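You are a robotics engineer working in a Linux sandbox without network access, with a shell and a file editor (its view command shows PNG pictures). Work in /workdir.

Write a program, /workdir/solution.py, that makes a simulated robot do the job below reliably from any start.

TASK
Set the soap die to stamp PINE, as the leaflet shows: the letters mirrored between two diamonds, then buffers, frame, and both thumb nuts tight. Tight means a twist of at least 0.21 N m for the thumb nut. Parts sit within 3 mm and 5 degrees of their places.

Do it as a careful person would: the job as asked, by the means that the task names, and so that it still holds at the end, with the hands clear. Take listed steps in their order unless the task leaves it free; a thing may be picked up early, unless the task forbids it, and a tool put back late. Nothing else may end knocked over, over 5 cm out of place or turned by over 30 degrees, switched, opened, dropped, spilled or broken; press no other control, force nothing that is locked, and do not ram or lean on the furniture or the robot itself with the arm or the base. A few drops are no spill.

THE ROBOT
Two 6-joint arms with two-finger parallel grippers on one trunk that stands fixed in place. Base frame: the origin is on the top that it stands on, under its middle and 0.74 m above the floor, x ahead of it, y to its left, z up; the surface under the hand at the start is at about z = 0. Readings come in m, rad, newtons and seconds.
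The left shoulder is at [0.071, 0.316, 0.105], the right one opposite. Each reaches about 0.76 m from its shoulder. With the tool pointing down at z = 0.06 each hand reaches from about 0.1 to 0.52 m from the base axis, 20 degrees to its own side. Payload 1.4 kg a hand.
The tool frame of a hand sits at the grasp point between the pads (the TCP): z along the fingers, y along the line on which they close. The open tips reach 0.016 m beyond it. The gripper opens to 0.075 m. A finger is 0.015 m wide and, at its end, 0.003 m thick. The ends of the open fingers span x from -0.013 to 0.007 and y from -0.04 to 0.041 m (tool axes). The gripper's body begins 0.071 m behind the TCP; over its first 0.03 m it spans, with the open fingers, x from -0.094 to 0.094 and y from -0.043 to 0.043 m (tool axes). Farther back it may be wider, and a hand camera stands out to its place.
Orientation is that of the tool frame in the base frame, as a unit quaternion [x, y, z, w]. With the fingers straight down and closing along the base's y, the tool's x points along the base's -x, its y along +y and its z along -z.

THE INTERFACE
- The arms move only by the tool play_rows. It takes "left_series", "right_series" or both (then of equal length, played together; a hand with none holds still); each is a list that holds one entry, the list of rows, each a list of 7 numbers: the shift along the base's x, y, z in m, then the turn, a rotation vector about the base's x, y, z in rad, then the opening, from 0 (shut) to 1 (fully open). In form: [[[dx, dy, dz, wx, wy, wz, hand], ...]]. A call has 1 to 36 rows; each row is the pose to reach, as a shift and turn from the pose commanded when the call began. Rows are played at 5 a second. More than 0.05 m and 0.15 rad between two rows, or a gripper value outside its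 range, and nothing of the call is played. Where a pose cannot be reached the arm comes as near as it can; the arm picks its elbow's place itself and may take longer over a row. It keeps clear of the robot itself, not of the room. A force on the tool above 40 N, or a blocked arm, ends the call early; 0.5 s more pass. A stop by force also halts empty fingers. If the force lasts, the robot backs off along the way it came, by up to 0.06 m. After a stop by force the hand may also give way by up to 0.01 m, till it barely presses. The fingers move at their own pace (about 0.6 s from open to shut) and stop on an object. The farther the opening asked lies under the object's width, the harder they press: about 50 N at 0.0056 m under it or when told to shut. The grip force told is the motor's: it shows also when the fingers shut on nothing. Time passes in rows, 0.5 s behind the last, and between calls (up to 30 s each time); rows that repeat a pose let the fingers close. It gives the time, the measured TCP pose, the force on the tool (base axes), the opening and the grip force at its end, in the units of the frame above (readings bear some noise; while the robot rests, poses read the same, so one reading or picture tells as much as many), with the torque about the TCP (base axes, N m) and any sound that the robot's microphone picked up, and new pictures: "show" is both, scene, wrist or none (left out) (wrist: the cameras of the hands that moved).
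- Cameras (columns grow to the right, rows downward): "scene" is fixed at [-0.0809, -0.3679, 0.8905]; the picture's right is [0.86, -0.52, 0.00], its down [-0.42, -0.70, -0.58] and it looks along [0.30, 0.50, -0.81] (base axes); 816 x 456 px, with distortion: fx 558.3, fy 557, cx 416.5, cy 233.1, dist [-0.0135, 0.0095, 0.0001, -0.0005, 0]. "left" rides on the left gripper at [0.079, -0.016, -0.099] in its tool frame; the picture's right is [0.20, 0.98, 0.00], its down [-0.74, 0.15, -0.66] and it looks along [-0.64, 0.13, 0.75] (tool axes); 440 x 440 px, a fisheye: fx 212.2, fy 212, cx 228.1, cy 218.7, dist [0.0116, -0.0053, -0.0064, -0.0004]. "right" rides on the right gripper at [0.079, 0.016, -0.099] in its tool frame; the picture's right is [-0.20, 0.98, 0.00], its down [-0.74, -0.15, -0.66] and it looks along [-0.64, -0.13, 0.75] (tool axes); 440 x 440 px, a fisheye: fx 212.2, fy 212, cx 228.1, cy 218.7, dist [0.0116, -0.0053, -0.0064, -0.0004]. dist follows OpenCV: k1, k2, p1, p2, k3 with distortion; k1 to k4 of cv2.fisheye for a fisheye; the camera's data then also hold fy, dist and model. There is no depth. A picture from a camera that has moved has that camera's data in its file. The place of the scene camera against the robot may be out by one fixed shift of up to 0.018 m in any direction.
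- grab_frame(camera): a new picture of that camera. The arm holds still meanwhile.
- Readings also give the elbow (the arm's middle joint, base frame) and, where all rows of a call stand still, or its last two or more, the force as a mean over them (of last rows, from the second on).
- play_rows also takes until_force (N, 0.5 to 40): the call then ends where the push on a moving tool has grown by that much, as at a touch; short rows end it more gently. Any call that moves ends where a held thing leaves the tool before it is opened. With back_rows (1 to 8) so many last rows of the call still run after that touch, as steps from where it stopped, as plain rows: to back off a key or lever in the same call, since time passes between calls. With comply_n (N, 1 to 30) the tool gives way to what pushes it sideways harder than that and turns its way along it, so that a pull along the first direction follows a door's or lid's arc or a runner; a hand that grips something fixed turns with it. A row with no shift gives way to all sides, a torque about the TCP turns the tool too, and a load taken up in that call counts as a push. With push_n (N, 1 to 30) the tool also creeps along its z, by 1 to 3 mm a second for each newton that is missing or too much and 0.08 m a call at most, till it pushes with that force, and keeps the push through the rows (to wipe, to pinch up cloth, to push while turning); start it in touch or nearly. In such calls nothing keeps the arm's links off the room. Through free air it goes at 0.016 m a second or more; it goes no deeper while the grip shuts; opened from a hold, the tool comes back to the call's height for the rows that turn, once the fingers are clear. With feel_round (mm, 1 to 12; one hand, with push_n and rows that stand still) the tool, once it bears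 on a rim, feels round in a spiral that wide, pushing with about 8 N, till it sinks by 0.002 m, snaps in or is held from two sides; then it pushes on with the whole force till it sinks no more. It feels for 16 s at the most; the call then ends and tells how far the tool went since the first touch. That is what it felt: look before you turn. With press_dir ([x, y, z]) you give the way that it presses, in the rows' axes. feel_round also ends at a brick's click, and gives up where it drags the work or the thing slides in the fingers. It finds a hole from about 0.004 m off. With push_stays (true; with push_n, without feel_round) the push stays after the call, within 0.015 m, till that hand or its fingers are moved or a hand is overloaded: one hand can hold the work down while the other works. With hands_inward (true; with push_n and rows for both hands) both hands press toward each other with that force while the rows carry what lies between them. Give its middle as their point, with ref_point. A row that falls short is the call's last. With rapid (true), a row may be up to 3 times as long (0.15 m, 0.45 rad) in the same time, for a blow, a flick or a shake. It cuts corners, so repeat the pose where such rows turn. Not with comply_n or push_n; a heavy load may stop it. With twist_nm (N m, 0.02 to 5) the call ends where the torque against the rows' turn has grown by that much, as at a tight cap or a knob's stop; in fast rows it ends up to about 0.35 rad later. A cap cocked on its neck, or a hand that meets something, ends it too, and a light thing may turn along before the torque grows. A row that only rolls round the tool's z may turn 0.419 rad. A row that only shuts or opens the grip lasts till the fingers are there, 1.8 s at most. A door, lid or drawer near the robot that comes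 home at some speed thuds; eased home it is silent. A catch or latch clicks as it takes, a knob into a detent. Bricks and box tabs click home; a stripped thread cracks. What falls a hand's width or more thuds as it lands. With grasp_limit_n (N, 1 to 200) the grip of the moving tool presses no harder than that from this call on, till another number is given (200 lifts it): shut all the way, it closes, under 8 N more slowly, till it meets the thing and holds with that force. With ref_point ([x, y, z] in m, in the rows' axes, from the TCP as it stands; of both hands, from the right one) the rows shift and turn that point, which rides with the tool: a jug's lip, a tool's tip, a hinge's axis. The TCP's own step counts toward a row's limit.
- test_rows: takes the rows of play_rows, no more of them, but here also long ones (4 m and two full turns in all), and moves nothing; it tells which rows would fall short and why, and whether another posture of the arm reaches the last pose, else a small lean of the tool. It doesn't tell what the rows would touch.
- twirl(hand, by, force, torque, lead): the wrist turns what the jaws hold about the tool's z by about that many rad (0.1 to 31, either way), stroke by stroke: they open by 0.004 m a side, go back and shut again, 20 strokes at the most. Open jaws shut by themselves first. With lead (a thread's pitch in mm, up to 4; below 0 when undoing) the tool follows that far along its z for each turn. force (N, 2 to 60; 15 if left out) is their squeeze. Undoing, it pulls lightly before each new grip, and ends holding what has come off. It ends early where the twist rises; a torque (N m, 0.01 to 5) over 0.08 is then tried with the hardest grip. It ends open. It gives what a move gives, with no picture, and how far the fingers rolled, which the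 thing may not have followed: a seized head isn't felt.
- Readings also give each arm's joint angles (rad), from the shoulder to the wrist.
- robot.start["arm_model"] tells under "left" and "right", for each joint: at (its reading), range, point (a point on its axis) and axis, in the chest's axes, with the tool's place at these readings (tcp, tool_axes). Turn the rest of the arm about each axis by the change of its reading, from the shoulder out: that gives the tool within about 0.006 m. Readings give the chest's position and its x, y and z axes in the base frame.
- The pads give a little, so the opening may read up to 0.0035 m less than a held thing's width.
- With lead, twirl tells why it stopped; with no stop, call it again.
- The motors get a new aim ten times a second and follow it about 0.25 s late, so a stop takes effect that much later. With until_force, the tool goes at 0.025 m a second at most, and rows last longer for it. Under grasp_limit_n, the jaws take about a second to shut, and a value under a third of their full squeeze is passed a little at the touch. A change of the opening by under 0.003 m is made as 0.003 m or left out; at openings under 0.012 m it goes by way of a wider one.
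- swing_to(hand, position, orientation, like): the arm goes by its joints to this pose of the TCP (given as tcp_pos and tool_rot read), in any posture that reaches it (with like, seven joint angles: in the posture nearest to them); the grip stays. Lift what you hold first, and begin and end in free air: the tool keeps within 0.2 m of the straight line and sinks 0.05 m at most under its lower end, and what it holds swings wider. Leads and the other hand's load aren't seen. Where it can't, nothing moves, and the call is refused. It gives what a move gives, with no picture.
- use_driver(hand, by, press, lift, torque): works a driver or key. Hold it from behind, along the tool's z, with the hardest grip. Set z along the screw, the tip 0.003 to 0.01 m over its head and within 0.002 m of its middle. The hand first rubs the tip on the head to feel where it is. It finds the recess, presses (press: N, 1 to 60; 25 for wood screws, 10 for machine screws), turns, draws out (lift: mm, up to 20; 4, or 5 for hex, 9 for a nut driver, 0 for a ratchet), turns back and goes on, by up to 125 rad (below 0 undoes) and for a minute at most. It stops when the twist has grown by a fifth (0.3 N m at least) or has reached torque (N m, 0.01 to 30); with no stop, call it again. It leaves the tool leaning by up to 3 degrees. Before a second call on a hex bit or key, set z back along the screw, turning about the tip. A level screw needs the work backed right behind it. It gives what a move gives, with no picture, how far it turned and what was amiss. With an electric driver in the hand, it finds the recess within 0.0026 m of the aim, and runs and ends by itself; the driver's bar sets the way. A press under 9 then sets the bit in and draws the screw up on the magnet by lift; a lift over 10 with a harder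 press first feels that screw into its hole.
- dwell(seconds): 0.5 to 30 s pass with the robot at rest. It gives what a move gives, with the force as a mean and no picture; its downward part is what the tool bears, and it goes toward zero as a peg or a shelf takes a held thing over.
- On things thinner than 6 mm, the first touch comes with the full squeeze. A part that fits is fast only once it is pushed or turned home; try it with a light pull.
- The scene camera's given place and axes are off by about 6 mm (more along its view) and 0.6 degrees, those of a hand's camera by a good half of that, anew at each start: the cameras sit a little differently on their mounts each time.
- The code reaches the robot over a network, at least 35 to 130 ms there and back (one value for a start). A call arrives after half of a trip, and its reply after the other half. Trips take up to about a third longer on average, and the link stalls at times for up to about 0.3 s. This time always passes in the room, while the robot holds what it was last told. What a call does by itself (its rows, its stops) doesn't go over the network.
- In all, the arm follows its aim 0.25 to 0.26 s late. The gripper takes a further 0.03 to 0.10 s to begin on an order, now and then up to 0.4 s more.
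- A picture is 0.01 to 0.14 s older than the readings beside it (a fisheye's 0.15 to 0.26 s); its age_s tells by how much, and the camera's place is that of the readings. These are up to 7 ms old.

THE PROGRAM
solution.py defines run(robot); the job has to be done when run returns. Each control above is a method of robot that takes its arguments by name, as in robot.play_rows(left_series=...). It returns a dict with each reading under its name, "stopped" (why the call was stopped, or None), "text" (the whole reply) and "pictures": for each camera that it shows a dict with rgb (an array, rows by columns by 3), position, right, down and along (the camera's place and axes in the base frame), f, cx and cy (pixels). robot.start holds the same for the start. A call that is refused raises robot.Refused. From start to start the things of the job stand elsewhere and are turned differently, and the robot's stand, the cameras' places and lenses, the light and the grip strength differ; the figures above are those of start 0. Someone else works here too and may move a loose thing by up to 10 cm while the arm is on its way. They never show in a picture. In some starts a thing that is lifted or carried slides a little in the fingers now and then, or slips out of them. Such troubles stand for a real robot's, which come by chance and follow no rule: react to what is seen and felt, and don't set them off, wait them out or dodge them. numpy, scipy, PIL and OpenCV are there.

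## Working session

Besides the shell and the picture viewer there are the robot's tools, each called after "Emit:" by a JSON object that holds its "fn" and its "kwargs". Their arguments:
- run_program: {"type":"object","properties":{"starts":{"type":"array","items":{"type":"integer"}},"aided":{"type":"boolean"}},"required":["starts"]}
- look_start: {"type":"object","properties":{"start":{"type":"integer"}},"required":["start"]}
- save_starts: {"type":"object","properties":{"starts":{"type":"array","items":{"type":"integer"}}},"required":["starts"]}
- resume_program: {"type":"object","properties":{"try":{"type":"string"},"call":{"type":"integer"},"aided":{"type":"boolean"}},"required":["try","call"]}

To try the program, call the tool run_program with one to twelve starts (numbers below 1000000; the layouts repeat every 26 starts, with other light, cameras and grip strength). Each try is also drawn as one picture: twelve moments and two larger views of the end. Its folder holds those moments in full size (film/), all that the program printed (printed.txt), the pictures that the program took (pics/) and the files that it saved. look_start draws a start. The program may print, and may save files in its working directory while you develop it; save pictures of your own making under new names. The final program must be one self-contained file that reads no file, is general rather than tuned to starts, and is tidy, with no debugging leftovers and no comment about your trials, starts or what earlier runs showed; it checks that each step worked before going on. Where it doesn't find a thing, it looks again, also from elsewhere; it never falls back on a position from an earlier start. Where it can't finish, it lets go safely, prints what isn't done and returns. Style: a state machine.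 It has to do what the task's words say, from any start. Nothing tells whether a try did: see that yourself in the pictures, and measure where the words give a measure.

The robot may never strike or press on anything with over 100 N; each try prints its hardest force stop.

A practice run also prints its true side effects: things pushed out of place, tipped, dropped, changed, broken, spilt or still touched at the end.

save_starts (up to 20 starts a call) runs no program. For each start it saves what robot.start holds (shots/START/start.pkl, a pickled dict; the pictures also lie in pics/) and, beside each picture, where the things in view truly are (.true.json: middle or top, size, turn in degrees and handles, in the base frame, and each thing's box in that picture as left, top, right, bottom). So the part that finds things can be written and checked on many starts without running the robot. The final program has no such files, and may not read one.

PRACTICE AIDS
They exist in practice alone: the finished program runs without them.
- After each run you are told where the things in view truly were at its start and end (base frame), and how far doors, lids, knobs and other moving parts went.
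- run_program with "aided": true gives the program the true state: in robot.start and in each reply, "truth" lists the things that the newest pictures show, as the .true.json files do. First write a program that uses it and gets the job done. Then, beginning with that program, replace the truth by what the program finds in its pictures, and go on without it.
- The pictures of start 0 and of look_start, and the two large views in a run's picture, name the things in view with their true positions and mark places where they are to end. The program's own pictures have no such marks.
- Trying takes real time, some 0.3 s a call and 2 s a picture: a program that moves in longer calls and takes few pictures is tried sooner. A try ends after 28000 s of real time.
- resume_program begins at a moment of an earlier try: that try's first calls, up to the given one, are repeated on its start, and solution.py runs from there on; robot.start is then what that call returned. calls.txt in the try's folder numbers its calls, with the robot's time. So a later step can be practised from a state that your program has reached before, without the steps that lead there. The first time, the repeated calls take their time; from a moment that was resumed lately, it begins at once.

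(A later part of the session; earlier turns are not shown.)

```bash
cd /workdir && cat src/10_geometry.py src/20_arm.py src/30_view.py
```

```text
import contextlib
import itertools
from dataclasses import dataclass

import cv2
import numpy as np
from scipy.spatial.transform import Rotation

DEG = np.pi / 180
MM = 1e-3
X, Y, Z = np.eye(3)


# ---------------------------------------------------------------- geometry

def unit(v):
    return v / (np.linalg.norm(v, axis=-1, keepdims=True) + 1e-12)


def rot(vector):
    return Rotation.from_rotvec(vector).as_matrix()


def pose(rotation=np.eye(3), place=(0, 0, 0)):
    """A 4x4 pose, or a stack of them."""
    rotation = np.asarray(rotation)
    T = np.zeros(rotation.shape[:-2] + (4, 4))
    T[..., :3, :3], T[..., :3, 3], T[..., 3, 3] = rotation, place, 1
    return T


def flat(x=0.0, y=0.0, z=0.0, yaw=0.0):
    return pose(rot(Z * yaw), (x, y, z))


def turned(*vectors):
    """Poses that are turned by these rotation vectors, given in degrees."""
    return pose(rot(np.array(vectors) * DEG))


def inv(T):
    back = np.swapaxes(T[..., :3, :3], -1, -2)
    return pose(back, -(back @ T[..., :3, 3:])[..., 0])


def apply(T, points):
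    return np.asarray(points) @ T[:3, :3].T + T[:3, 3]


def heading(T):
    return np.arctan2(T[1, 0], T[0, 0])


def wrap(angle, period=2 * np.pi):
    return (angle + period / 2) % period - period / 2


def lean(T):
    return np.arccos(np.clip(T[..., 2, 2], -1, 1))


def moved(T, step):
    """T shifted by step[:3] and turned about its own origin by step[3:], in base axes."""
    step = np.asarray(step, float)
    return pose(rot(step[..., 3:]) @ T[..., :3, :3], T[..., :3, 3] + step[..., :3])


def shifted(T, shift):
    return pose(T[..., :3, :3], T[..., :3, 3] + shift)


def step_to(A, B):
    """The step for which moved(A, step) is B."""
    turn = Rotation.from_matrix(B[..., :3, :3] @ np.swapaxes(A[..., :3, :3], -1, -2)).as_rotvec()
    return np.concatenate([B[..., :3, 3] - A[..., :3, 3], turn], -1)


def upright(T, z):
    """T laid level at the height z, with its heading kept."""
    return flat(T[0, 3], T[1, 3], z, heading(T))


def spread(shift_mm, turn_deg, axes=np.eye(3)):
    """The covariance of a step, from its standard deviations along and about the given axes."""
    deviations = np.r_[np.broadcast_to(shift_mm, 3) * MM, np.broadcast_to(turn_deg, 3) * DEG]
    both = np.kron(np.eye(2), axes)
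    return both @ np.diag(deviations ** 2) @ both.T


def lever(offset):
    """The matrix that carries a small step over to a point at this offset."""
    M = np.eye(6)
    M[:3, 3:] = np.cross(np.eye(3), offset).T
    return M


# ---------------------------------------------------------------- the arms

SIDES = ('left', 'right')
JOINTS = [0, 1, 3, 4, 5, 6]
FULL_OPENING = 0.075
FRICTION_LAG = np.array([0.25, 0.7, 0.6, 0.45, 0.35, 0.3]) * DEG
JOINT_MARGIN = np.array([5, 5, 3, 2, 5, 3]) * DEG
LEAST_ELBOW_BEND, EASY_ELBOW_BEND = 28 * DEG, 39 * DEG

# How an arm truly stands against its readings: the usual size and the spread of each error.
OFFSET, SAG, PLAY, STAND, MOUNT = (slice(first, first + 6) for first in range(0, 30, 6))
ERROR_UNITS = np.r_[[DEG] * 18, ([MM] * 3 + [DEG] * 3) * 2]
ERROR_MEAN = ERROR_UNITS * np.ravel([(0, 0.4, 0.8, 0.5, 0, 0),
                                     (0, 0.06, -0.13, 0.76, 0.85, 0),
                                     (0.06, 0.01, 0, 0.01, 0.04, 0.03),
                                     (0, 0, 0, -0.05, -1.3, 0),
                                     (0, 0, 0, 0, 0, 0)])
ERROR_SPREAD = ERROR_UNITS * np.ravel([(0.6, 0.8, 0.6, 2.7, 2, 3.5),
                                       (0.01, 0.035, 0.08, 0.22, 0.6, 0.01),
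                                       (0.05, 0.02, 0.02, 0.02, 0.04, 0.04),
                                       (0.6, 0.6, 0.6, 0.2, 0.35, 0.01),
                                       (3, 3, 6, 0.4, 0.4, 0.4)])
HOME = np.array([0, 25, 75, 81, 90, 0]) * DEG


def camera_pose(picture):
    axes = np.array([picture['right'], picture['down'], picture['along']]).T
    return pose(Rotation.from_matrix(axes).as_matrix(), picture['position'])


class Arm:
    """The kinematics of one arm, its learnt errors, and what it was last told and read."""

    def __init__(self, start, side):
        model, chest = start['arm_model'][side], np.array(start['chest position'])
        self.side = side
        self.zero = np.array(model['at'])[JOINTS]
        self.limits = (np.array(model['range'])[JOINTS] + [0.3 * DEG, -0.3 * DEG]).T
        self.points = np.array(model['point'])[JOINTS] + chest
        self.axes = unit(np.array(model['axis'])[JOINTS])
        self.skews = np.array([np.cross(np.eye(3), axis) for axis in self.axes])
        self.tool0 = pose(Rotation.from_matrix(np.array(model['tool_axes']).T).as_matrix(), model['tcp'] + chest)
        self.foot = self.points[0]
        self.home, self.home_load = self.chain(HOME)[0][:3, 3], self.load(HOME)
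        self.errors = ERROR_MEAN.copy()
        self.read(start)
        self.command, self.grip = self.q.copy(), FULL_OPENING
        self.given_mount = inv(self.chain(self.q)[0]) @ camera_pose(start['pictures'][side])
        self.white, self.barred, self.droop = None, [], np.zeros(6)

    def chain(self, q):
        """The tool's pose as read, and each joint's axis and point, for one or many postures."""
        turn = (q - self.zero)[..., None, None]
        R = np.eye(3) + np.sin(turn) * self.skews + (1 - np.cos(turn)) * (self.skews @ self.skews)
        links = pose(R, self.points - (R @ self.points[..., None])[..., 0])
        for i in range(1, 6):
            links[..., i, :, :] = links[..., i - 1, :, :] @ links[..., i, :, :]
        axes = (links[..., :3, :3] @ self.axes[..., None])[..., 0]
        points = (links[..., :3, :3] @ self.points[..., None])[..., 0] + links[..., :3, 3]
        return links[..., 5, :, :] @ self.tool0, axes, points

    def jacobian(self, q):
        T, axes, points = self.chain(q)
        return T, np.swapaxes(np.concatenate([np.cross(axes, T[..., None, :3, 3] - points), axes], -1), -1, -2)

    def load(self, q):
        """The torque that the arm's own weight puts on each joint."""
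        T, axes, p = self.chain(q)
        p = np.moveaxis(p, -2, 0)
        masses = ((1.4, (p[1] + p[2]) / 2, 1), (1.0, (p[2] + p[3]) / 2, 2), (0.45, p[4], 3),
                  (0.75, 0.6 * p[5] + 0.4 * T[..., :3, 3], 5))
        moments = sum(np.cross(centre - p, -9.81 * mass * Z).T * (np.arange(6) <= last)
                      for mass, centre, last in masses)
        return (np.moveaxis(moments.T, 0, -2) * axes).sum(-1)

    def stand(self, errors):
        """How the whole arm is displaced: such that the TCP of its home posture is nearly where it reads."""
        R, bent = rot(errors[STAND][3:]), self.chain(HOME + errors[OFFSET] + errors[SAG] * self.home_load)[0]
        return pose(R, self.home + errors[STAND][:3] - R @ bent[:3, 3])

    def tool_at(self, q, play=0.0, errors=None, load=None):
        """Where the tool truly is when the joints read q."""
        e = self.errors if errors is None else errors
        load = self.load(q) if load is None else load
        return self.stand(e) @ self.chain(q + e[OFFSET] + e[SAG] * load + e[PLAY] * play)[0]

    def mount(self, errors=None):
        return self.given_mount @ moved(np.eye(4), (self.errors if errors is None else errors)[MOUNT])

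    @property
    def play(self):
        return np.tanh((self.q - self.command) / 0.004)

    @property
    def tool(self):
        return self.tool_at(self.q, self.play)

    def solve(self, T, elbow_bend=LEAST_ELBOW_BEND):
        """The joint readings that put the tool at T (one pose or many), and whether it is in reach."""
        goal = inv(self.stand(self.errors)) @ T
        q = np.zeros(T.shape[:-2] + (6,)) + [0, 0.3, 1.5, 1.2, np.pi / 2, 0]
        azimuth = self.azimuth(goal[..., :3, 3])
        q[..., 0] = azimuth * self.axes[0, 2]
        q[..., 5] = wrap(np.arctan2(-goal[..., 0, 1], goal[..., 1, 1]) - azimuth)
        for _ in range(25):
            now, J = self.jacobian(q)
            miss = step_to(now, goal)
            Jt = np.swapaxes(J, -1, -2)
            change = np.linalg.solve(Jt @ J + 2e-5 * np.eye(6), Jt @ miss[..., None])[..., 0]
            q = q + change / np.maximum(1, np.abs(change).max(-1, keepdims=True) / 0.4)
            if np.abs(miss).max() < 1e-5:
                break
        q[..., 5] = wrap(q[..., 5])
        true = q
        for _ in range(3):
            q = true - self.errors[OFFSET] - self.errors[SAG] * self.load(q)
        inside = (q > self.limits[0] + JOINT_MARGIN) & (q < self.limits[1] - JOINT_MARGIN)
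        return q, inside.all(-1) & (q[..., 2] > elbow_bend) & (np.abs(miss).max(-1) < 3e-4)

    def learn_droop(self, q):
        """Takes in how far the joints came to rest from a posture that they were sent to through free air."""
        self.droop = np.clip(self.droop + 0.3 * np.clip(self.q - q, -FRICTION_LAG, FRICTION_LAG), -FRICTION_LAG, FRICTION_LAG)

    def azimuth(self, place):
        return np.arctan2(place[..., 1] - self.foot[1], place[..., 0] - self.foot[0])

    def radius(self, place):
        return np.hypot(place[..., 1] - self.foot[1], place[..., 0] - self.foot[0])

    def read(self, reply):
        """Takes the joint angles from a reply and sharpens them with the finer reading of the TCP."""
        q = np.array(reply[f'{self.side}_joint angles'])[JOINTS]
        T, J = self.jacobian(q)
        told = pose(Rotation.from_quat(reply[f'{self.side}_tool_rot']).as_matrix(), reply[f'{self.side}_tcp_pos'])
        self.q = q + J.T @ np.linalg.solve(J @ J.T + np.diag([0.002] * 3 + [0.5] * 3), step_to(T, told))
        self.opening = reply[f'{self.side}_opening']

    def read_picture(self, picture):
        """Takes the joint angles from the camera's place that comes with a picture."""
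        for _ in range(3):
            T, J = self.jacobian(self.q)
            self.q = self.q + np.linalg.solve(J, step_to(T, camera_pose(picture) @ inv(self.given_mount)))


def hand_down(place, yaw):
    """The tool pointing down at a place, closing across the direction yaw."""
    return pose(rot(Z * yaw) @ np.diag([-1.0, 1, -1]), place)


# ---------------------------------------------------------------- pictures

FINGER_SECTIONS = ((0.0165, -0.005, 0.007, 0.003), (-0.012, -0.020, 0.012, 0.008),
                   (-0.056, -0.040, 0.018, 0.024), (-0.075, -0.040, 0.018, 0.024))
FINGER_TIPS = np.array([[0.0043, -0.039, 0.0153], [0.0043, 0.039, 0.0153]])
TABLE_COLOUR = np.array([220.0, 208.0, 168.0])


class View:
    """One picture of a hand camera, with the arm's state when it was taken."""

    def __init__(self, arm, picture):
        arm.read_picture(picture)
        self.arm, self.raw = arm, picture['rgb']
        self.focal = np.array([picture['f'], picture['fy']])
        self.centre = np.array([picture['cx'], picture['cy']])
        self.distortion = np.array(picture['dist'])
        self.q, self.play, self.opening = arm.q.copy(), arm.play, arm.opening
        self.load = arm.load(self.q)
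        self._colour = self._clear = None
        self.update()

    def update(self):
        self.tool = self.arm.tool_at(self.q, self.play, load=self.load)
        self.camera = self.tool @ self.arm.mount()
        self.eye = self.camera[:3, 3]

    def _bend(self, angle):
        return 1 + np.polyval(np.r_[self.distortion[::-1], 0], angle ** 2)

    def project_local(self, points):
        radius = np.hypot(points[..., 0], points[..., 1]) + 1e-12
        angle = np.arctan2(radius, points[..., 2])
        return points[..., :2] * (angle * self._bend(angle) / radius)[..., None] * self.focal + self.centre

    def project(self, points):
        return self.project_local(apply(inv(self.camera), points))

    def rays_local(self, pixels):
        plane = (np.asarray(pixels, float) - self.centre) / self.focal
        radius = np.linalg.norm(plane, axis=-1, keepdims=True) + 1e-12
        angle = radius
        for _ in range(6):
            angle = radius / self._bend(angle)
        return np.concatenate([plane * np.sin(angle) / radius, np.cos(angle)], -1)

    def ground(self, pixels, z):
        """Where the rays of these pixels meet the level z."""
        rays = self.rays_local(pixels) @ self.camera[:3, :3].T
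        return self.eye + rays * (z - self.eye[2]) / np.minimum(rays[..., 2:], -1e-3)

    @property
    def ahead(self):
        """The place, a block's height over the table, on which the picture's open part is centred."""
        return self.ground(self.centre + (0, -25), 0.03)

    @property
    def colour(self):
        """The picture with the camera's colour cast taken out, so that the table has its usual colour."""
        if self._colour is None:
            self._colour = (self.raw * (TABLE_COLOUR / self.arm.white)).astype(np.float32)
        return self._colour

    @property
    def clear(self):
        """Which pixels lie inside the lens's circle and beside the hand."""
        if self._clear is None:
            rows, columns = np.indices(self.raw.shape[:2])
            rays = self.rays_local(np.dstack([columns, rows])[::4, ::4])
            in_tool = rays @ self.arm.mount()[:3, :3].T
            free = (rays[..., 2] > np.cos(62 * DEG)) & (np.arctan2(-in_tool[..., 0], in_tool[..., 2]) < 60 * DEG)
            mask = cv2.resize(free.astype(np.uint8), rows.shape[::-1], interpolation=cv2.INTER_NEAREST)
            for side in (-1, 1):
                rings = [[(x, side * (self.opening / 2 + y), z) for x in (x0, x1) for y in (0, thick)]
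                         for z, x0, x1, thick in FINGER_SECTIONS]
                for a, b in zip(rings, rings[1:]):
                    corners = self.project_local(apply(inv(self.arm.mount()), np.array(a + b)))
                    cv2.fillConvexPoly(mask, cv2.convexHull(np.round(corners).astype(np.int32)), 0)
            self._clear = cv2.erode(mask, np.ones((5, 5), np.uint8), borderValue=0)
        return self._clear

    def sample(self, image, pixels, how=cv2.INTER_LINEAR):
        grid = pixels.astype(np.float32).reshape(-1, pixels.shape[-2], 2)
        return cv2.remap(image, grid, None, how).reshape(pixels.shape[:-1] + image.shape[2:])

    def sees(self, points, blockers=()):
        """Which of these points are in the picture, hidden neither by the hand nor by a blocking body."""
        seen = self.sample(self.clear, self.project(points), cv2.INTER_NEAREST) > 0
        for body in blockers:
            seen &= ~body.hides(self.eye, points)
        return seen

    def forget_pixels(self):
        self._colour = self._clear = None
```

```bash
cd /workdir && cat src/60_finding.py src/80_scene.py
```

```text
# ---------------------------------------------------------------- finding things

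FALLEN = 45 * DEG


def patches(view, mask, z, least):
    """The patches of a pixel mask, laid on the level z: middle, heading, length, width and points of each."""
    count, labels, stats, _ = cv2.connectedComponentsWithStats((mask & (view.clear > 0)).astype(np.uint8))
    for label in np.nonzero(stats[:, cv2.CC_STAT_AREA] >= least)[0]:
        if label == 0:
            continue
        points = view.ground(np.argwhere(labels == label)[:, ::-1], z)
        if np.linalg.norm(points - view.eye, axis=1).max() > 0.75:
            continue
        middle, sides, turn = cv2.minAreaRect(points[:, :2].astype(np.float32))
        turn = turn * DEG + (np.pi / 2 if sides[1] > sides[0] else 0)
        yield flat(*middle, z, turn), max(sides), min(sides), points


def best_fit(fits):
    return max(fits, key=lambda found: found.support * min(found.count, 150), default=None)


def find_die(view):
    """The die, from its red stripe."""
    red, green, blue = np.moveaxis(view.colour, -1, 0)
    stripe = (red > 1.6 * green) & (red > 90) & (green < 1.5 * blue + 8)
    return best_fit(fit(DIE, T @ flat(yaw=turn) @ flat(y=-STRIPE_Y, z=-DIE_TOP), [view], LOOSE, reaches=(8, 5, 3, 2, 2))
                    for T, length, width, _ in patches(view, stripe, DIE_HEIGHT, 60)
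                    if 0.135 < length < 0.19 and width < 0.016 for turn in (0, np.pi))


def find_frame(view):
    red, green, blue = np.moveaxis(view.colour, -1, 0)
    paint = (blue > 1.4 * red + 8) & (blue > 1.15 * green)
    return best_fit(fit(FRAME, shifted(T, -FRAME.half * Z), [view], LOOSE, reaches=(8, 5, 3, 2, 2))
                    for T, length, width, _ in patches(view, paint, 0.019, 250)
                    if 0.205 < length < 0.28 and 0.04 < width < 0.085)


def wood_mask(view):
    red, green, blue = np.moveaxis(view.colour, -1, 0)
    return cv2.morphologyEx((blue < 0.52 * red).astype(np.uint8), cv2.MORPH_CLOSE, np.ones((7, 7), np.uint8)) > 0


def find_tray(view):
    return best_fit(fit(TRAY, shifted(T, -TRAY.half * Z) @ flat(yaw=turn), [view], LOOSE, reaches=(10, 6, 3, 2, 2))
                    for T, length, width, _ in patches(view, wood_mask(view), 0.012, 2000)
                    if 0.205 < length < 0.26 and 0.187 < width < 0.235 for turn in (0, np.pi / 2))


def find_board(view):
    return best_fit(fit(BOARD, shifted(T, -BOARD.half * Z), [view], spread((15, 15, 1), (0.5, 0.5, 6)),
                        reaches=(12, 8, 5, 3, 2))
                    for T, length, width, _ in patches(view, wood_mask(view), 0.008, 600)
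                    if 0.205 < length < 0.275 and 0.038 < width < 0.085)


def find_leaflet(views, die):
    """The leaflet, from the line behind the die at which the table gives way to its bluer paper."""
    corner, cell = np.array([-0.45, 0]), 0.01
    cells = apply(die, np.dstack([corner + cell * np.moveaxis(np.indices((91, 41)), 0, -1), np.full((91, 41), -DIE_TOP)]))
    red, _, blue = np.moveaxis([view.sample(view.colour, view.project(cells)) for view in views], -1, 0)
    seen = (red > 100) & (red < 250) & [view.sees(cells) & (np.linalg.norm(cells - view.eye, axis=-1) < 0.6) for view in views]
    blueness = np.ma.array(np.clip(blue / (red + 1), 0.65, 0.92), mask=~seen).mean(0).filled(np.nan)
    guesses = np.mgrid[-0.16:0.16:17j, 0.07:0.3:47j, -26:26:27j].reshape(3, -1).T
    feet = pose(rot(guesses[:, 2:] * DEG * Z), guesses * [1, 1, 0])
    strip = np.mgrid[-0.2:0.2:21j, 0.005:0.025:3j].reshape(2, -1)

    def along(strip):
        places = feet[:, :2, :2] @ strip + feet[:, :2, 3:] - corner[:, None]
        return blueness[tuple(np.round(places[:, k] / cell).astype(int).clip(0, blueness.shape[k] - 1) for k in (0, 1))]

    foot = feet[np.argmax(np.nan_to_num(along(strip) - along(strip * [[1], [-1]])).mean(1))]
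    leaning = die @ foot @ pose(rot(-LEAFLET_LEAN * X), (0, -0.015, -DIE_TOP))
    return Body(LEAFLET, leaning @ flat(0, *LEAFLET.half[1:]))


def glyph_templates(turns=36, reach=18):
    """Each glyph on its plate at each turn, one sample a millimetre, and where the plate lies."""
    x, y = np.meshgrid(np.arange(-reach, reach + 1), np.arange(-reach, reach + 1))
    templates, plates = [], []
    for turn in np.arange(turns) * 2 * np.pi / turns:
        R = rot(Z * turn)[:2, :2]
        plates.append((np.abs(np.dstack([x, y]) @ R) < (10, 14)).all(-1).ravel())
        for outlines in GLYPHS.values():
            fine = np.zeros((4 * len(x),) * 2, np.float32)
            cv2.fillPoly(fine, [np.round((np.array(c) @ R.T + reach) * 4 + 1.5).astype(np.int32) for c in outlines], 1)
            drawn = cv2.GaussianBlur(cv2.resize(fine, x.shape, interpolation=cv2.INTER_AREA), (0, 0), 1.0).ravel()
            templates.append(unit((drawn - drawn[plates[-1]].mean()) * plates[-1]))
    return np.array(templates, np.float32), np.array(plates, np.float32)


GLYPH_TEMPLATES, GLYPH_PLATES = glyph_templates()


def level_grid(middle, half, z, step=MM):
    along = np.arange(-half, half + step / 2, step)
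    x, y = np.meshgrid(middle[0] + along, middle[1] + along)
    return np.dstack([x, y, np.full_like(x, z)])


def read_glyph(view, middle, z):
    """The glyph that matches best near a place on the level z: how well, its block's shape and pose."""
    patch = view.sample(view.colour, view.project(level_grid(middle, 0.025, z)))[..., 1]
    windows = np.lib.stride_tricks.sliding_window_view(patch, (37, 37)).reshape(-1, 37 * 37)
    variance = (windows ** 2) @ GLYPH_PLATES.T - (windows @ GLYPH_PLATES.T) ** 2 / GLYPH_PLATES.sum(1)
    match = windows @ GLYPH_TEMPLATES.T / np.sqrt(np.repeat(variance, len(GLYPHS), 1) + 2e4)
    row, column, turn, glyph = np.unravel_index(np.argmax(match), (15, 15, len(GLYPH_PLATES), len(GLYPHS)))
    T = flat(middle[0] + (column - 7) * MM, middle[1] + (row - 7) * MM, z - BLOCK_HALF[2],
             turn * 2 * np.pi / len(GLYPH_PLATES))
    return match.max(), list(BLOCKS.values())[glyph], T


def is_black(colours):
    return (colours[..., 0] < 85) & (colours[..., 1] > 0.7 * colours[..., 0] - 8)


def glyph_places(view, middle, half, z):
    """Places on the level z where the picture has yellow amid black."""
    grid = level_grid(middle, half, z, 2 * MM)
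    pixels = view.project(grid)
    colours, clear = view.sample(view.colour, pixels), view.sample(view.clear, pixels, cv2.INTER_NEAREST) > 0
    red, green, _ = np.moveaxis(colours, -1, 0)
    black = cv2.blur((clear & is_black(colours)).astype(np.float32), (13, 13))
    yellow = cv2.blur((clear & (green > 95) & (green > 0.76 * red)).astype(np.float32), (9, 9))
    score = cv2.GaussianBlur(np.minimum(black, 0.3) * np.minimum(yellow, 0.5), (0, 0), 2.5)
    return grid[(score > 0.02) & (score == cv2.dilate(score, np.ones((9, 9))))]


def rubber_mask(view):
    red, green, blue = np.moveaxis(view.colour, -1, 0)
    return (red > 2.9 * green) & (red > 50)


def brass_mask(view):
    smooth = cv2.GaussianBlur(view.colour, (0, 0), 0.8)
    red, green, blue = np.moveaxis(smooth, -1, 0)
    return (smooth @ CONTRASTS[BRASS] > 4 + 0.1 * red) & (red > 0.98 * green) & (red > 50)


def surfaces(shape):
    """The heights on which a loose part may stand: the table's and that of its own stand."""
    return np.array([0, {BUFFER: 0.008, NUT: 0.008, FRAME: 0.014}.get(shape, TRAY_FLOOR)])


def face_up(shape, T):
    """A buffer is the same either way up."""
    return T @ np.diag([1, -1, -1, 1]) if shape is BUFFER and T[2, 2] < 0 else T


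def fit_level(shape, T, height, views, blockers=()):
    return fit(shape, upright(T, height), views, spread((5, 5, 0.4), (0.4, 0.4, 6)), blockers, (5, 3, 2, 2))


def set_down(shape, found, views, blockers):
    """The fit of a part that stands level on a surface, where the pictures bear that out."""
    heights = surfaces(shape) + shape.half[2]
    height = heights[np.argmin(np.abs(heights - found.T[2, 3]))]
    if lean(found.T) < 12 * DEG and abs(height - found.T[2, 3]) < 4 * MM:
        level = fit_level(shape, found.T, height, views, blockers)
        if level.support > found.support - 0.06:
            return level
    return found


def hole_miss(view, T):
    """How much of a nut's hole is not dark where this pose has it. The hole tells the hub's side from the head's."""
    face = np.sign(unit(view.eye - T[:3, 3]) @ T[:3, 2]) * NUT.half[2]
    hole, rim = (view.sample(view.colour, view.project(apply(T, np.c_[circle(radius), np.full(24, face)])))[:, 0]
                 for radius in (0.003, 0.0058))
    return np.mean(hole > 0.55 * np.median(rim))


def fit_round(shape, place, views, blockers=()):
    """A round part near a place, whichever way it lies: upright, leaning, on its side or upside down."""
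    ways = [(0, 0)] + [(40, k * 45) for k in range(8)] + [(90, k * 30) for k in range(6)]
    if shape is NUT:
        ways += [(180 - tip, turn + 180) for tip, turn in ways]
    fits, merits = [], []
    for tip, turn in ways:
        guess = pose(rot(Z * turn * DEG) @ rot(Y * tip * DEG), place)
        fits.append(fit(shape, guess, views, spread((7, 7, 4), 15), blockers, (7, 4, 2, 2)))
        merits.append(fits[-1].support - 0.2 * np.mean([shape is NUT and hole_miss(view, fits[-1].T) for view in views]))
        if merits[0] > 0.72 and lean(fits[0].T) < 8 * DEG:
            break
    best = fits[np.argmax(merits)]
    best.T = face_up(shape, best.T)
    return set_down(shape, best, views, blockers)


def fit_leaning(shape, T, views, blockers=()):
    """A block or the frame near a pose, level or leaning a little."""
    tip = (8 if shape is FRAME else 22) * DEG
    guesses = [T] + [moved(T, (0, 0, 0, *(tip * way), 0)) for way in circle(1, corners=8)]
    fits = [fit(shape, guess, views, spread(7, 10), blockers, (8, 5, 3, 2, 2)) for guess in guesses]
    return set_down(shape, max(fits, key=lambda found: found.support), views, blockers)


def colour_mask(view, shape):
    return (rubber_mask if shape is BUFFER else brass_mask)(view).astype(np.uint8)


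def has_colour(view, shape, T):
    """Whether a round part has its colour on the face or the side that it turns to the camera."""
    facing = np.round(unit(view.eye - T[:3, 3]) @ T[:3, 2])
    ring = apply(T, np.c_[circle(0.7 * shape.half[0]), np.full(24, facing * shape.half[2])])
    shown = view.sample(colour_mask(view, shape), view.project(ring), cv2.INTER_NEAREST)[view.sees(ring)]
    return len(shown) > 8 and shown.mean() > (0.7 if facing else 0.5)


def round_places(view, shape, z=0.012):
    """Where the picture has patches of a round part's colour and size, if its middle is at the height z."""
    mask = cv2.morphologyEx(colour_mask(view, shape), cv2.MORPH_OPEN, np.ones((2, 2), np.uint8)) > 0
    return [shifted(T, -0.006 * Z)[:3, 3] for T, length, width, _ in patches(view, mask, z + 0.006, 30)
            if 1.1 < length / shape.half[0] < 3.8 and width > 0.009]


def round_guesses(views, shape, near):
    """Where a round part may be that two views show near a place: at that place's height, or where both agree."""
    places = [place for view in views for place in round_places(view, shape, near[2])]
    yield min(places, key=lambda place: np.linalg.norm(place - near), default=near)
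    pairs = [pair for z in np.arange(0.008, 0.06, 0.006)
             for pair in itertools.product(*(round_places(view, shape, z) for view in views))]
    if pairs:
        yield np.mean(min(pairs, key=lambda pair: 4 * np.linalg.norm(pair[0] - pair[1]) + np.linalg.norm(pair[0] - near)), 0)


def find_blocks(view, middle, half):
    """The type blocks that stand upright in a square round a place."""
    blocks = []
    for place in glyph_places(view, middle, half, 0.032):
        match, shape, T = read_glyph(view, place, 0.032)
        if match > 0.78:
            found = fit(shape, T, [view], spread((5, 5, 6), (3, 3, 6)), reaches=(4, 3, 2, 2))
            if found.good(0.47, 60):
                blocks.append(Body(shape, found.T, sure=False))
    return blocks


def bare_places(view, middle, half):
    """Where a square round a place has solid patches of brass, as a block shows that has fallen over."""
    grid = level_grid(middle, half, 0.028, 2 * MM)
    brass = view.sample(colour_mask(view, NUT) & view.clear, view.project(grid), cv2.INTER_NEAREST)
    depth = cv2.GaussianBlur(cv2.distanceTransform(np.pad(brass, 1), cv2.DIST_L2, 5)[1:-1, 1:-1], (0, 0), 1)
    return grid[(depth > 3.4) & (depth == cv2.dilate(depth, np.ones((9, 9))))]


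def plate_evidence(view, T, blockers):
    """How strongly a view speaks for, or against, a block's black plate being where this pose has it."""
    points = apply(T, PLATE)
    weight = np.clip(unit(view.eye - points) @ T[:3, 2] - 0.1, 0, 0.3) * view.sees(points, blockers)
    return 10 * np.mean(weight * (is_black(view.sample(view.colour, view.project(points))) - 0.08))


def brass_middle(views, near, blockers):
    """The point near a place, outside the known things, at which views agree on brass; and in how many it is solid."""
    grid = np.array([level_grid(near, 0.02, z, 2 * MM) for z in np.arange(0.018, 0.057, 0.002)])
    depths = np.array([view.sample(cv2.distanceTransform(colour_mask(view, NUT), cv2.DIST_L2, 5), view.project(grid))
                       for view in views]).reshape(len(views), -1)
    points = grid.reshape(-1, 3)
    score = np.minimum(depths, 12).sum(0) * np.all([body.distance(points) > 4 * MM for body in blockers], 0)
    return points[score >= 0.85 * score.max()].mean(0), np.sum(depths[:, np.argmax(score)] > 4)


def fit_fallen(shape, T, brass, views, blockers):
    """A block near a pose, whichever way it lies: first its bare body, then the side that has the glyph."""
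    x, y, z = brass
    bodies = [(fit(cuboid, flat(x, y, max(z - cuboid.half[2] / 2, cuboid.half[2]), yaw), views,
                   spread((5, 5, 7), 12), blockers, (8, 5, 3, 2)), turn)
              for cuboid, turn in CUBOIDS for yaw in np.arange(6) * 30 * DEG]
    body, turn = max(bodies, key=lambda pair: pair[0].support)
    fits = [fit(shape, body.T @ turn @ side @ way, views, spread(2, 3), blockers, (4, 2, 2))
            for side in turned(*np.outer((0, 90, 180, 270), Y)) for way in turned(0 * Z, 180 * Z)]
    fits.append(fit_leaning(shape, T, views, blockers))
    return max(fits, key=lambda found: found.support + sum(plate_evidence(view, found.T, blockers) for view in views))


def shows_table(view, points):
    """Which of these points have the colour of bare table."""
    red, green, blue = np.moveaxis(view.sample(view.colour, view.project(points)), -1, 0)
    return ((red > 70) & (np.abs(green / (red + 1) - 0.93) < 0.07) & (np.abs(blue / (red + 1) - 0.7) < 0.17)
            & (np.linalg.norm(points - view.eye, axis=-1) < 0.5))


# ---------------------------------------------------------------- knowing the scene

LANDMARKS = ((DIE, find_die, DIE_TOP), (FRAME, find_frame, 0.017), (TRAY, find_tray, 0.006))
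PEG_PLACES = (-0.084, -0.028, 0.028, 0.084)
LEAFLET_GAP = 0.065


class Scene:
    """What is known of the things on the table, and the overviews it is known from."""

    def __init__(self, rig):
        self.rig = rig
        self.calibration = Calibration(rig.arms)
        self.views = [View(arm, rig.reply['pictures'][arm.side]) for arm in rig.arms]
        self.marks = {}
        self.board = self.leaflet = None
        self.loose, self.seated, self.phantoms, self.clutter = [], [], [], []

    @property
    def die(self):
        return self.marks[DIE]

    @property
    def studs(self):
        return [Body(STUD, self.die.T @ flat(x, 0, DIE_TOP + STUD.half[2])) for x in (-STUD_X, STUD_X)]

    def nearest_arm(self, place):
        return min(self.rig.arms, key=lambda arm: arm.radius(place))

    def obstacles(self, without=None):
        bodies = [self.die, self.leaflet] + self.studs + self.loose + self.seated
        if TRAY in self.marks:
            bodies.append(self.marks[TRAY])
        if self.board:
            bodies += [self.board] + [Body(PEG, self.board.T @ flat(x, 0, 0.004)) for x in PEG_PLACES]
        return [body for body in bodies if body is not without]

    def blockers(self):
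        return [body for body in self.obstacles() if body.sure]

    def home(self, shape):
        """Where parts of a shape are kept, if that is known."""
        stand = self.board if shape.round else self.marks.get(FRAME if shape is FRAME else TRAY)
        return stand.place if stand else None

    def before_leaflet(self, place):
        """The place, drawn forward if the hand could not be over it for the leaflet."""
        foot = upright(self.leaflet.T @ flat(0, *-LEAFLET.half[1:]), 0)
        x, y, z = apply(inv(foot), place)
        return apply(foot, (x, min(y, max(0, 2 * (abs(x) - LEAFLET.half[0] - LEAFLET_GAP)) - LEAFLET_GAP), z))

    def overview(self, arm):
        self.views.append(self.rig.look(arm))
        return self.views[-1]

    def learn_cameras(self):
        for arm in self.rig.arms:
            views = [view for view in self.views if view.arm is arm]
            arm.white = table_white(views)
            self.calibration.tips[arm] = views[0], find_finger_tips(views)
        self.calibrate()
        for view in self.views:
            view.forget_pixels()

    def calibrate(self, rounds=3):
        self.calibration.solve(rounds)
        for view in self.views:
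            view.update()

    def find_landmarks(self, views):
        """Looks for the die, the frame and the tray, and learns the arms' errors from them."""
        for shape, find, height in LANDMARKS:
            sightings = [(view, found) for view in views for found in [find(view)] if found and found.good(0.6, 100)]
            sightings.sort(key=lambda sighting: -sighting[1].support ** 3 * sighting[1].count)
            seen = [inv(view.camera) @ found.T for view, found in sightings]
            for (view, _), in_camera in zip(sightings, seen):
                T = view.camera @ in_camera
                mark = self.marks.setdefault(shape, Body(shape, upright(T, height)))
                quarters = np.round(wrap(heading(mark.T) - heading(T)) / (np.pi / 2))
                found = fit(shape, T @ flat(yaw=quarters * np.pi / 2), [view], LOOSE, reaches=(5, 3, 2))
                if found.good(0.6, 90) and np.linalg.norm(found.T[:3, 3] - mark.place) < 0.05:
                    self.calibration.add(view, mark, found)
                    self.calibrate(2)

    def sight_landmarks(self, view):
        """Learns the arm's errors from the landmarks in a view, and tells which those are."""
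        seen = []
        for shape, mark in self.marks.items():
            if np.linalg.norm(view.eye - mark.place) < 0.45:
                found = fit(shape, mark.T, [view], LOOSE, (), (10, 6, 3, 2, 2))
                if found.good(0.62, 90):
                    self.calibration.add(view, mark, found)
                    seen.append(mark)
        self.calibrate(1)
        return seen

    def die_in(self, view, blockers=()):
        """The die's pose as this view has it, which is the one to aim at from here."""
        found = fit(DIE, self.die.T, [view], spread((4, 4, 0.15), (0.08, 0.08, 1.5)),
                    self.studs + self.seated + list(blockers), (5, 3, 2, 2))
        return found.T if found.good(0.5, 40) else self.die.T

    def note(self, body):
        """Keeps a sighting of a loose part, in place of what was thought to lie there."""
        known = self.seated + ([] if body.sure else self.phantoms)
        if any(other.shape is body.shape and np.linalg.norm(body.place - other.place) < 0.012 for other in known):
            return
        if self.leaflet.hides(self.die.place + 0.1 * Z, body.place):
            return
        same = [other for other in self.loose if np.linalg.norm((body.place - other.place)[:2]) < 0.018
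                or (other.shape is body.shape is FRAME)]
        if body.sure or not same:
            self.loose = [other for other in self.loose if other not in same] + [body]

    def forget(self, body):
        self.loose = [other for other in self.loose if other is not body]

    def weed(self, view):
        """Forgets the loose parts that a view should show and does not."""
        for body in self.loose:
            if body.sure and np.linalg.norm(body.place - view.eye) < 0.3:
                found = fit(body.shape, body.T, [view], spread((3, 3, 1), 2), self.obstacles(without=body), (5, 3, 2))
                if found.count > 50 and found.support < 0.33:
                    self.forget(body)

    def scan(self, view, shapes):
        """Notes the loose parts of these shapes that a view shows."""
        if any(shape in BLOCKS.values() for shape in shapes):
            for body in find_blocks(view, view.ahead, 0.16):
                if np.linalg.norm(body.place - view.eye) < 0.33:
                    self.note(self.stood_in_tray(body, view))
        if FRAME in shapes:
            found = find_frame(view)
            if found and found.good(0.6, 100):
                self.note(Body(FRAME, set_down(FRAME, found, [view], ()).T))
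        for shape in {BUFFER, NUT} & set(shapes):
            others = [self.leaflet] + [body for body in self.obstacles() if body.shape in BLOCKS.values()]
            for place in round_places(view, shape):
                if np.linalg.norm(place - view.eye) < 0.5 and not any(body.hides(view.eye, place, 4 * MM) for body in others):
                    found = fit_round(shape, place, [view])
                    if found.good(0.55, 40) and -0.002 < found.T[2, 3] < 0.07 and has_colour(view, shape, found.T):
                        self.note(Body(shape, found.T, sure=False))

    def scan_fallen(self, view, shape):
        """Notes bare brass that no known part accounts for, as a block of this shape that has fallen over."""
        brass = [body for body in self.loose + self.seated if body.shape not in (BUFFER, FRAME)]
        for place in bare_places(view, view.ahead, 0.16):
            ray = place - view.eye
            if np.linalg.norm(ray) < 0.3 and not any(body.hides(view.eye, place + 0.3 * ray, 4 * MM) for body in brass):
                self.note(Body(shape, pose(rot(90 * DEG * Y), place - 0.012 * Z), sure=False))

    def stood_in_tray(self, block, view):
        """A block that is seen standing within the tray is on the tray's floor, which settles its pose."""
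        tray = self.marks.get(TRAY)
        if tray and tray.distance(block.place * [1, 1, 0] + tray.place * Z) < 0:
            found = fit_level(block.shape, block.T, TRAY_FLOOR + BLOCK_HALF[2], [view])
            if found.good(0.55, 60):
                return Body(block.shape, found.T)
        return block

    def find_stands(self, views):
        """Looks for the tray and the peg board, which may have been moved."""
        tray = best_fit(found for found in map(find_tray, views) if found and found.good(0.6, 100))
        if tray:
            self.marks[TRAY] = Body(TRAY, upright(tray.T, TRAY.half[2]))
        board = best_fit(found for found in map(find_board, views) if found and found.good(0.6, 100)
                         and all(body.distance(found.T[:3, 3]) > 0.02 for body in self.marks.values()))
        if board:
            self.board = Body(BOARD, upright(board.T, BOARD.half[2]))

    def free_places(self, shape, without=None):
        """Upright poses on the table at which a part and the fingers round it are clear of everything."""
        corner, cell = np.array([0.0, -0.6]), 0.01
        cells = np.dstack([corner + cell * np.moveaxis(np.indices((56, 121)), 0, -1), np.zeros((56, 121))])
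        free = np.any([shows_table(view, cells) & view.sees(cells) for view in self.views], 0)
        free &= (self.leaflet.distance(cells) > 0.04) & ~self.leaflet.hides(self.die.place, cells)
        free &= np.min([np.linalg.norm(cells, axis=-1)] + [arm.radius(cells) for arm in self.rig.arms], 0) > 0.12
        for body in self.obstacles(without) + self.clutter:
            free &= body.distance(cells + min(body.place[2], 0.03) * Z) > 0.004
        room = cell * cv2.distanceTransform(np.pad(free, 1).astype(np.uint8), cv2.DIST_L2, 5)[1:-1, 1:-1]
        spots = cells[::2, ::2][room[::2, ::2] > 0.046] + shape.half * Z
        places = pose(np.tile(rot(TURNS[:, None] * Z), (len(spots), 1, 1)), np.repeat(spots, len(TURNS), 0))
        along = np.linspace(-1, 1, 7)[:, None] * (shape.half[0] - shape.half[1]).clip(0)
        index = np.round((places[:, None, :2, 3] + along * places[:, None, :2, 0] - corner) / cell).astype(int)
        index = index.clip(0, np.array(room.shape) - 1)
        return places[room[index[..., 0], index[..., 1]].min(1) > 0.042]
```

```bash
cd /workdir && cat tmp/f1.py; cat rp.py; grep -n "LOOSE" src/45_fit.py; grep -nE "frame" runs/029_start77/log.txt | grep -vE "  held|dab|felt" | tail -n 30 | cut -c1-200
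```

```text
from rp import *
import time
def V(v): return str((np.asarray(v)*1e3).round().astype(int).tolist()).replace(' ','')
ims=[]
for name,call in (('028_start52',414),('028_start66',463),('028_start76',379)):
    r=Run(name); r.j=r.job(call); r.arms={a.side:a for a in r.j.rig.arms}; sc=r.j.scene; v=r.view(call)
    sc.loose=[b for b in sc.loose if b.shape is not FRAME]; sc.scan(v,[FRAME]); b=next(b for b in sc.loose if b.shape is FRAME); step=r.j.steps[8]; step.relays=0
    ims.append(draw(v,[b],half=130,k=2))
    for k in range(3):
        t=time.time(); m=Planner(sc,b,step).move()
        print(name,m and f"{m.arm.side} {'final' if m.final else 'RELAY'} cost {m.cost:.1f} w {m.width} hold {V(m.hold[:3,3])} {V(m.start[:3,3])}->{V(m.goal[:3,3])} tilt {lean(m.start)/DEG:.0f}->{lean(m.goal)/DEG:.0f} tool tilt {180-lean(m.start@m.hold)/DEG:.0f} {180-lean(m.goal@m.hold)/DEG:.0f}",'%.1fs'%(time.time()-t))
        if not m or m.final: break
        b.T=m.rest; step.relays+=1
show(ims,3)
"""Run(name): replay of a dev run. .view(call), .truth(call,key,near), .job(call); draw(view,bodies)"""
import pickle,glob,re,cv2,numpy as np,lib
from lib import *
np.set_printoptions(linewidth=200,suppress=True,precision=1)
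SH={s.name:s for s in [LEAFLET,DIE,TRAY,BOARD,PEG,STUD,FRAME,BUFFER,NUT,*BLOCKS.values()]}
def S(step): return ' '.join('%.1f'%x for x in np.asarray(step)*[1e3,1e3,1e3,1/DEG,1/DEG,1/DEG])
def F(f): return f"{f.support:.2f}/{f.count}"
class U(pickle.Unpickler):
    def persistent_load(s,k): return SH[k[1]] if k[0]=='shape' else None if k[0]=='rec' else getattr(lib,k[1],lib.Job)
class Run:
    def __init__(s,name):
        s.dir=glob.glob('/workdir/runs/'+name)[0]; s.L=pickle.load(open(s.dir+'/log.pkl','rb')); s.base=s.L[0][1].get('base',0)
        s.snaps=sorted(int(re.findall(r'state_(\d+)',f)[0]) for f in glob.glob(s.dir+'/state_*.pkl')); s.j=s.job(0); s.arms={a.side:a for a in s.j.rig.arms}
    def job(s,call):
        n=max([k for k in s.snaps if k<=call] or s.snaps[:1]); return U(open(f'{s.dir}/state_{n}.pkl','rb')).load()[0]
    def pics(s,tags=None): return [i+s.base for i,e in enumerate(s.L) if e[0]=='grab_frame' and (not tags or e[3]['tag'] in tags)]
    def tag(s,call): return s.L[call-s.base][3]['tag']
    def view(s,call):
        i=call-s.base
        while s.L[i][0]!='grab_frame': i-=1
        e=s.L[i]; side=e[1]['camera']; arm=s.arms[side]; k=i
        while side+'_joint angles' not in s.L[k][2]: k-=1
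        arm.read(s.L[k][2]); arm.command=e[3][side]; p=dict(e[2]['pictures'][side]); p['rgb']=cv2.imdecode(p['rgb'],1)
        v=View(arm,p); v.call=i+s.base; v.T=e[2].get('truth') or []; return v
def truth(v,key,near):
    T=[t for t in v.T if key in t['name']]
    return min(T,key=lambda t:np.linalg.norm(np.array(t['centre'])-near)) if T else None
def key_of(shape): return {'frame':'die frame','buffer':'buffer','thumb nut':'nut','diamond':'diamond'}.get(shape.name,'letter '+shape.name.lower())
def draw(v,bodies=(),at=None,half=45,k=6,text='',blockers=(),gain=1):
    c=np.round(v.project(at if at is not None else bodies[0].place)).astype(int); im=cv2.copyMakeBorder(v.raw[...,::-1],half,half,half,half,0)
    c=c.clip(0,439); im=cv2.resize(np.clip(im[c[1]:c[1]+2*half,c[0]:c[0]+2*half]*float(gain),0,255).astype(np.uint8),None,fx=k,fy=k,interpolation=cv2.INTER_CUBIC)
    for b,col in zip(bodies,[(0,255,0),(255,0,255),(255,255,0)]*9):
        m=match_edges(v,b.shape.edges,b.T,2,blockers)
        if m is not None:
            for p in (v.project(apply(b.T,m[0]))-c+half+.5)*k: cv2.circle(im,(int(p[0]),int(p[1])),1,col,-1)
    cv2.putText(im,f'{v.call} {text}',(4,14),0,.5,(255,255,255),1); return im
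def show(ims,cols):
    ims=list(ims)+[0*ims[0]]*(-len(ims)%cols); cv2.imwrite('/workdir/tmp/s.png',np.vstack([np.hstack(ims[i:i+cols]) for i in range(0,len(ims),cols)]))
def upgraded(name):
    """Run whose calibration is solved anew with the present error model"""
    r=Run(name)
    for a in r.j.rig.arms:
        if len(a.errors)!=len(ERROR_MEAN): a.home,a.home_load=a.chain(HOME)[0][:3,3],a.load(HOME); a.errors=ERROR_MEAN.copy()
    r.j.scene.calibrate(8); return r
6:LOOSE = spread(12, 4)
182:676 996s frame plan frame w54 right final cost 1.0 lean -0 x 0 [328,-277,38]->[320,-249,35] tilt 6->0 j6 -74 -69
183:  !! frame: the part is not where it was
184:678 1002s frame reach FAILED 0.30/310 off -1.7 4.1 1.9 -1.5 -2.0 -0.5
185:678 1002s frame recover 
186:  !! frame: the part is not to be seen
187:758 1101s frame search FAILED 0.69/93 off -0.1 14.7 0.1 -0.0 0.0 -0.2
188:758 1101s frame recover 
189:832 1192s frame search ['[328,-277,39]']
190:834 1192s frame plan frame w54 right final cost 1.0 lean -0 x 0 [328,-277,39]->[320,-249,35] tilt 6->0 j6 -75 -69
191:  !! frame: the part is not where it was
192:836 1198s frame reach FAILED 0.33/308 off -0.8 0.3 0.1 4.9 -2.7 1.8
193:836 1198s frame recover 
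194:891 1266s frame search ['[331,-251,33]']
195:894 1270s frame plan frame w54 right final cost 2.5 lean -0 x 0 [331,-251,33]->[320,-249,35] tilt 10->0 j6 -69 -69
196:  !! frame: the part is not where it was
197:896 1276s frame reach FAILED 0.29/256 off -4.3 -4.9 3.1 -7.6 -1.6 -3.0
198:896 1276s frame recover 
199:970 1368s frame search ['[328,-278,38]']
200:972 1368s frame plan frame w54 right final cost 1.0 lean -0 x 0 [328,-278,38]->[320,-249,35] tilt 6->0 j6 -75 -69
201:  !! frame: the part is not where it was
202:974 1374s frame reach FAILED 0.31/289 off -1.3 3.9 1.3 -0.2 0.2 -0.1
203:974 1374s frame recover 
204:1029 1442s frame search ['[329,-252,33]']
205:1032 1447s frame plan frame w54 right final cost 2.6 lean -0 x 0 [329,-252,33]->[320,-249,35] tilt 10->0 j6 -69 -69
206:  !! frame: the part is not where it was
207:1034 1453s frame reach FAILED 0.32/251 off -2.3 -4.6 2.6 -7.6 -1.8 -2.9
208:1034 1453s frame recover 
209:1035 1458s frame finish 
210:  !! Not done: frame, left thumb nut, right thumb nut, tightening the left thumb nut, tightening the right thumb nut.
211:1035 1458s frame report 
```

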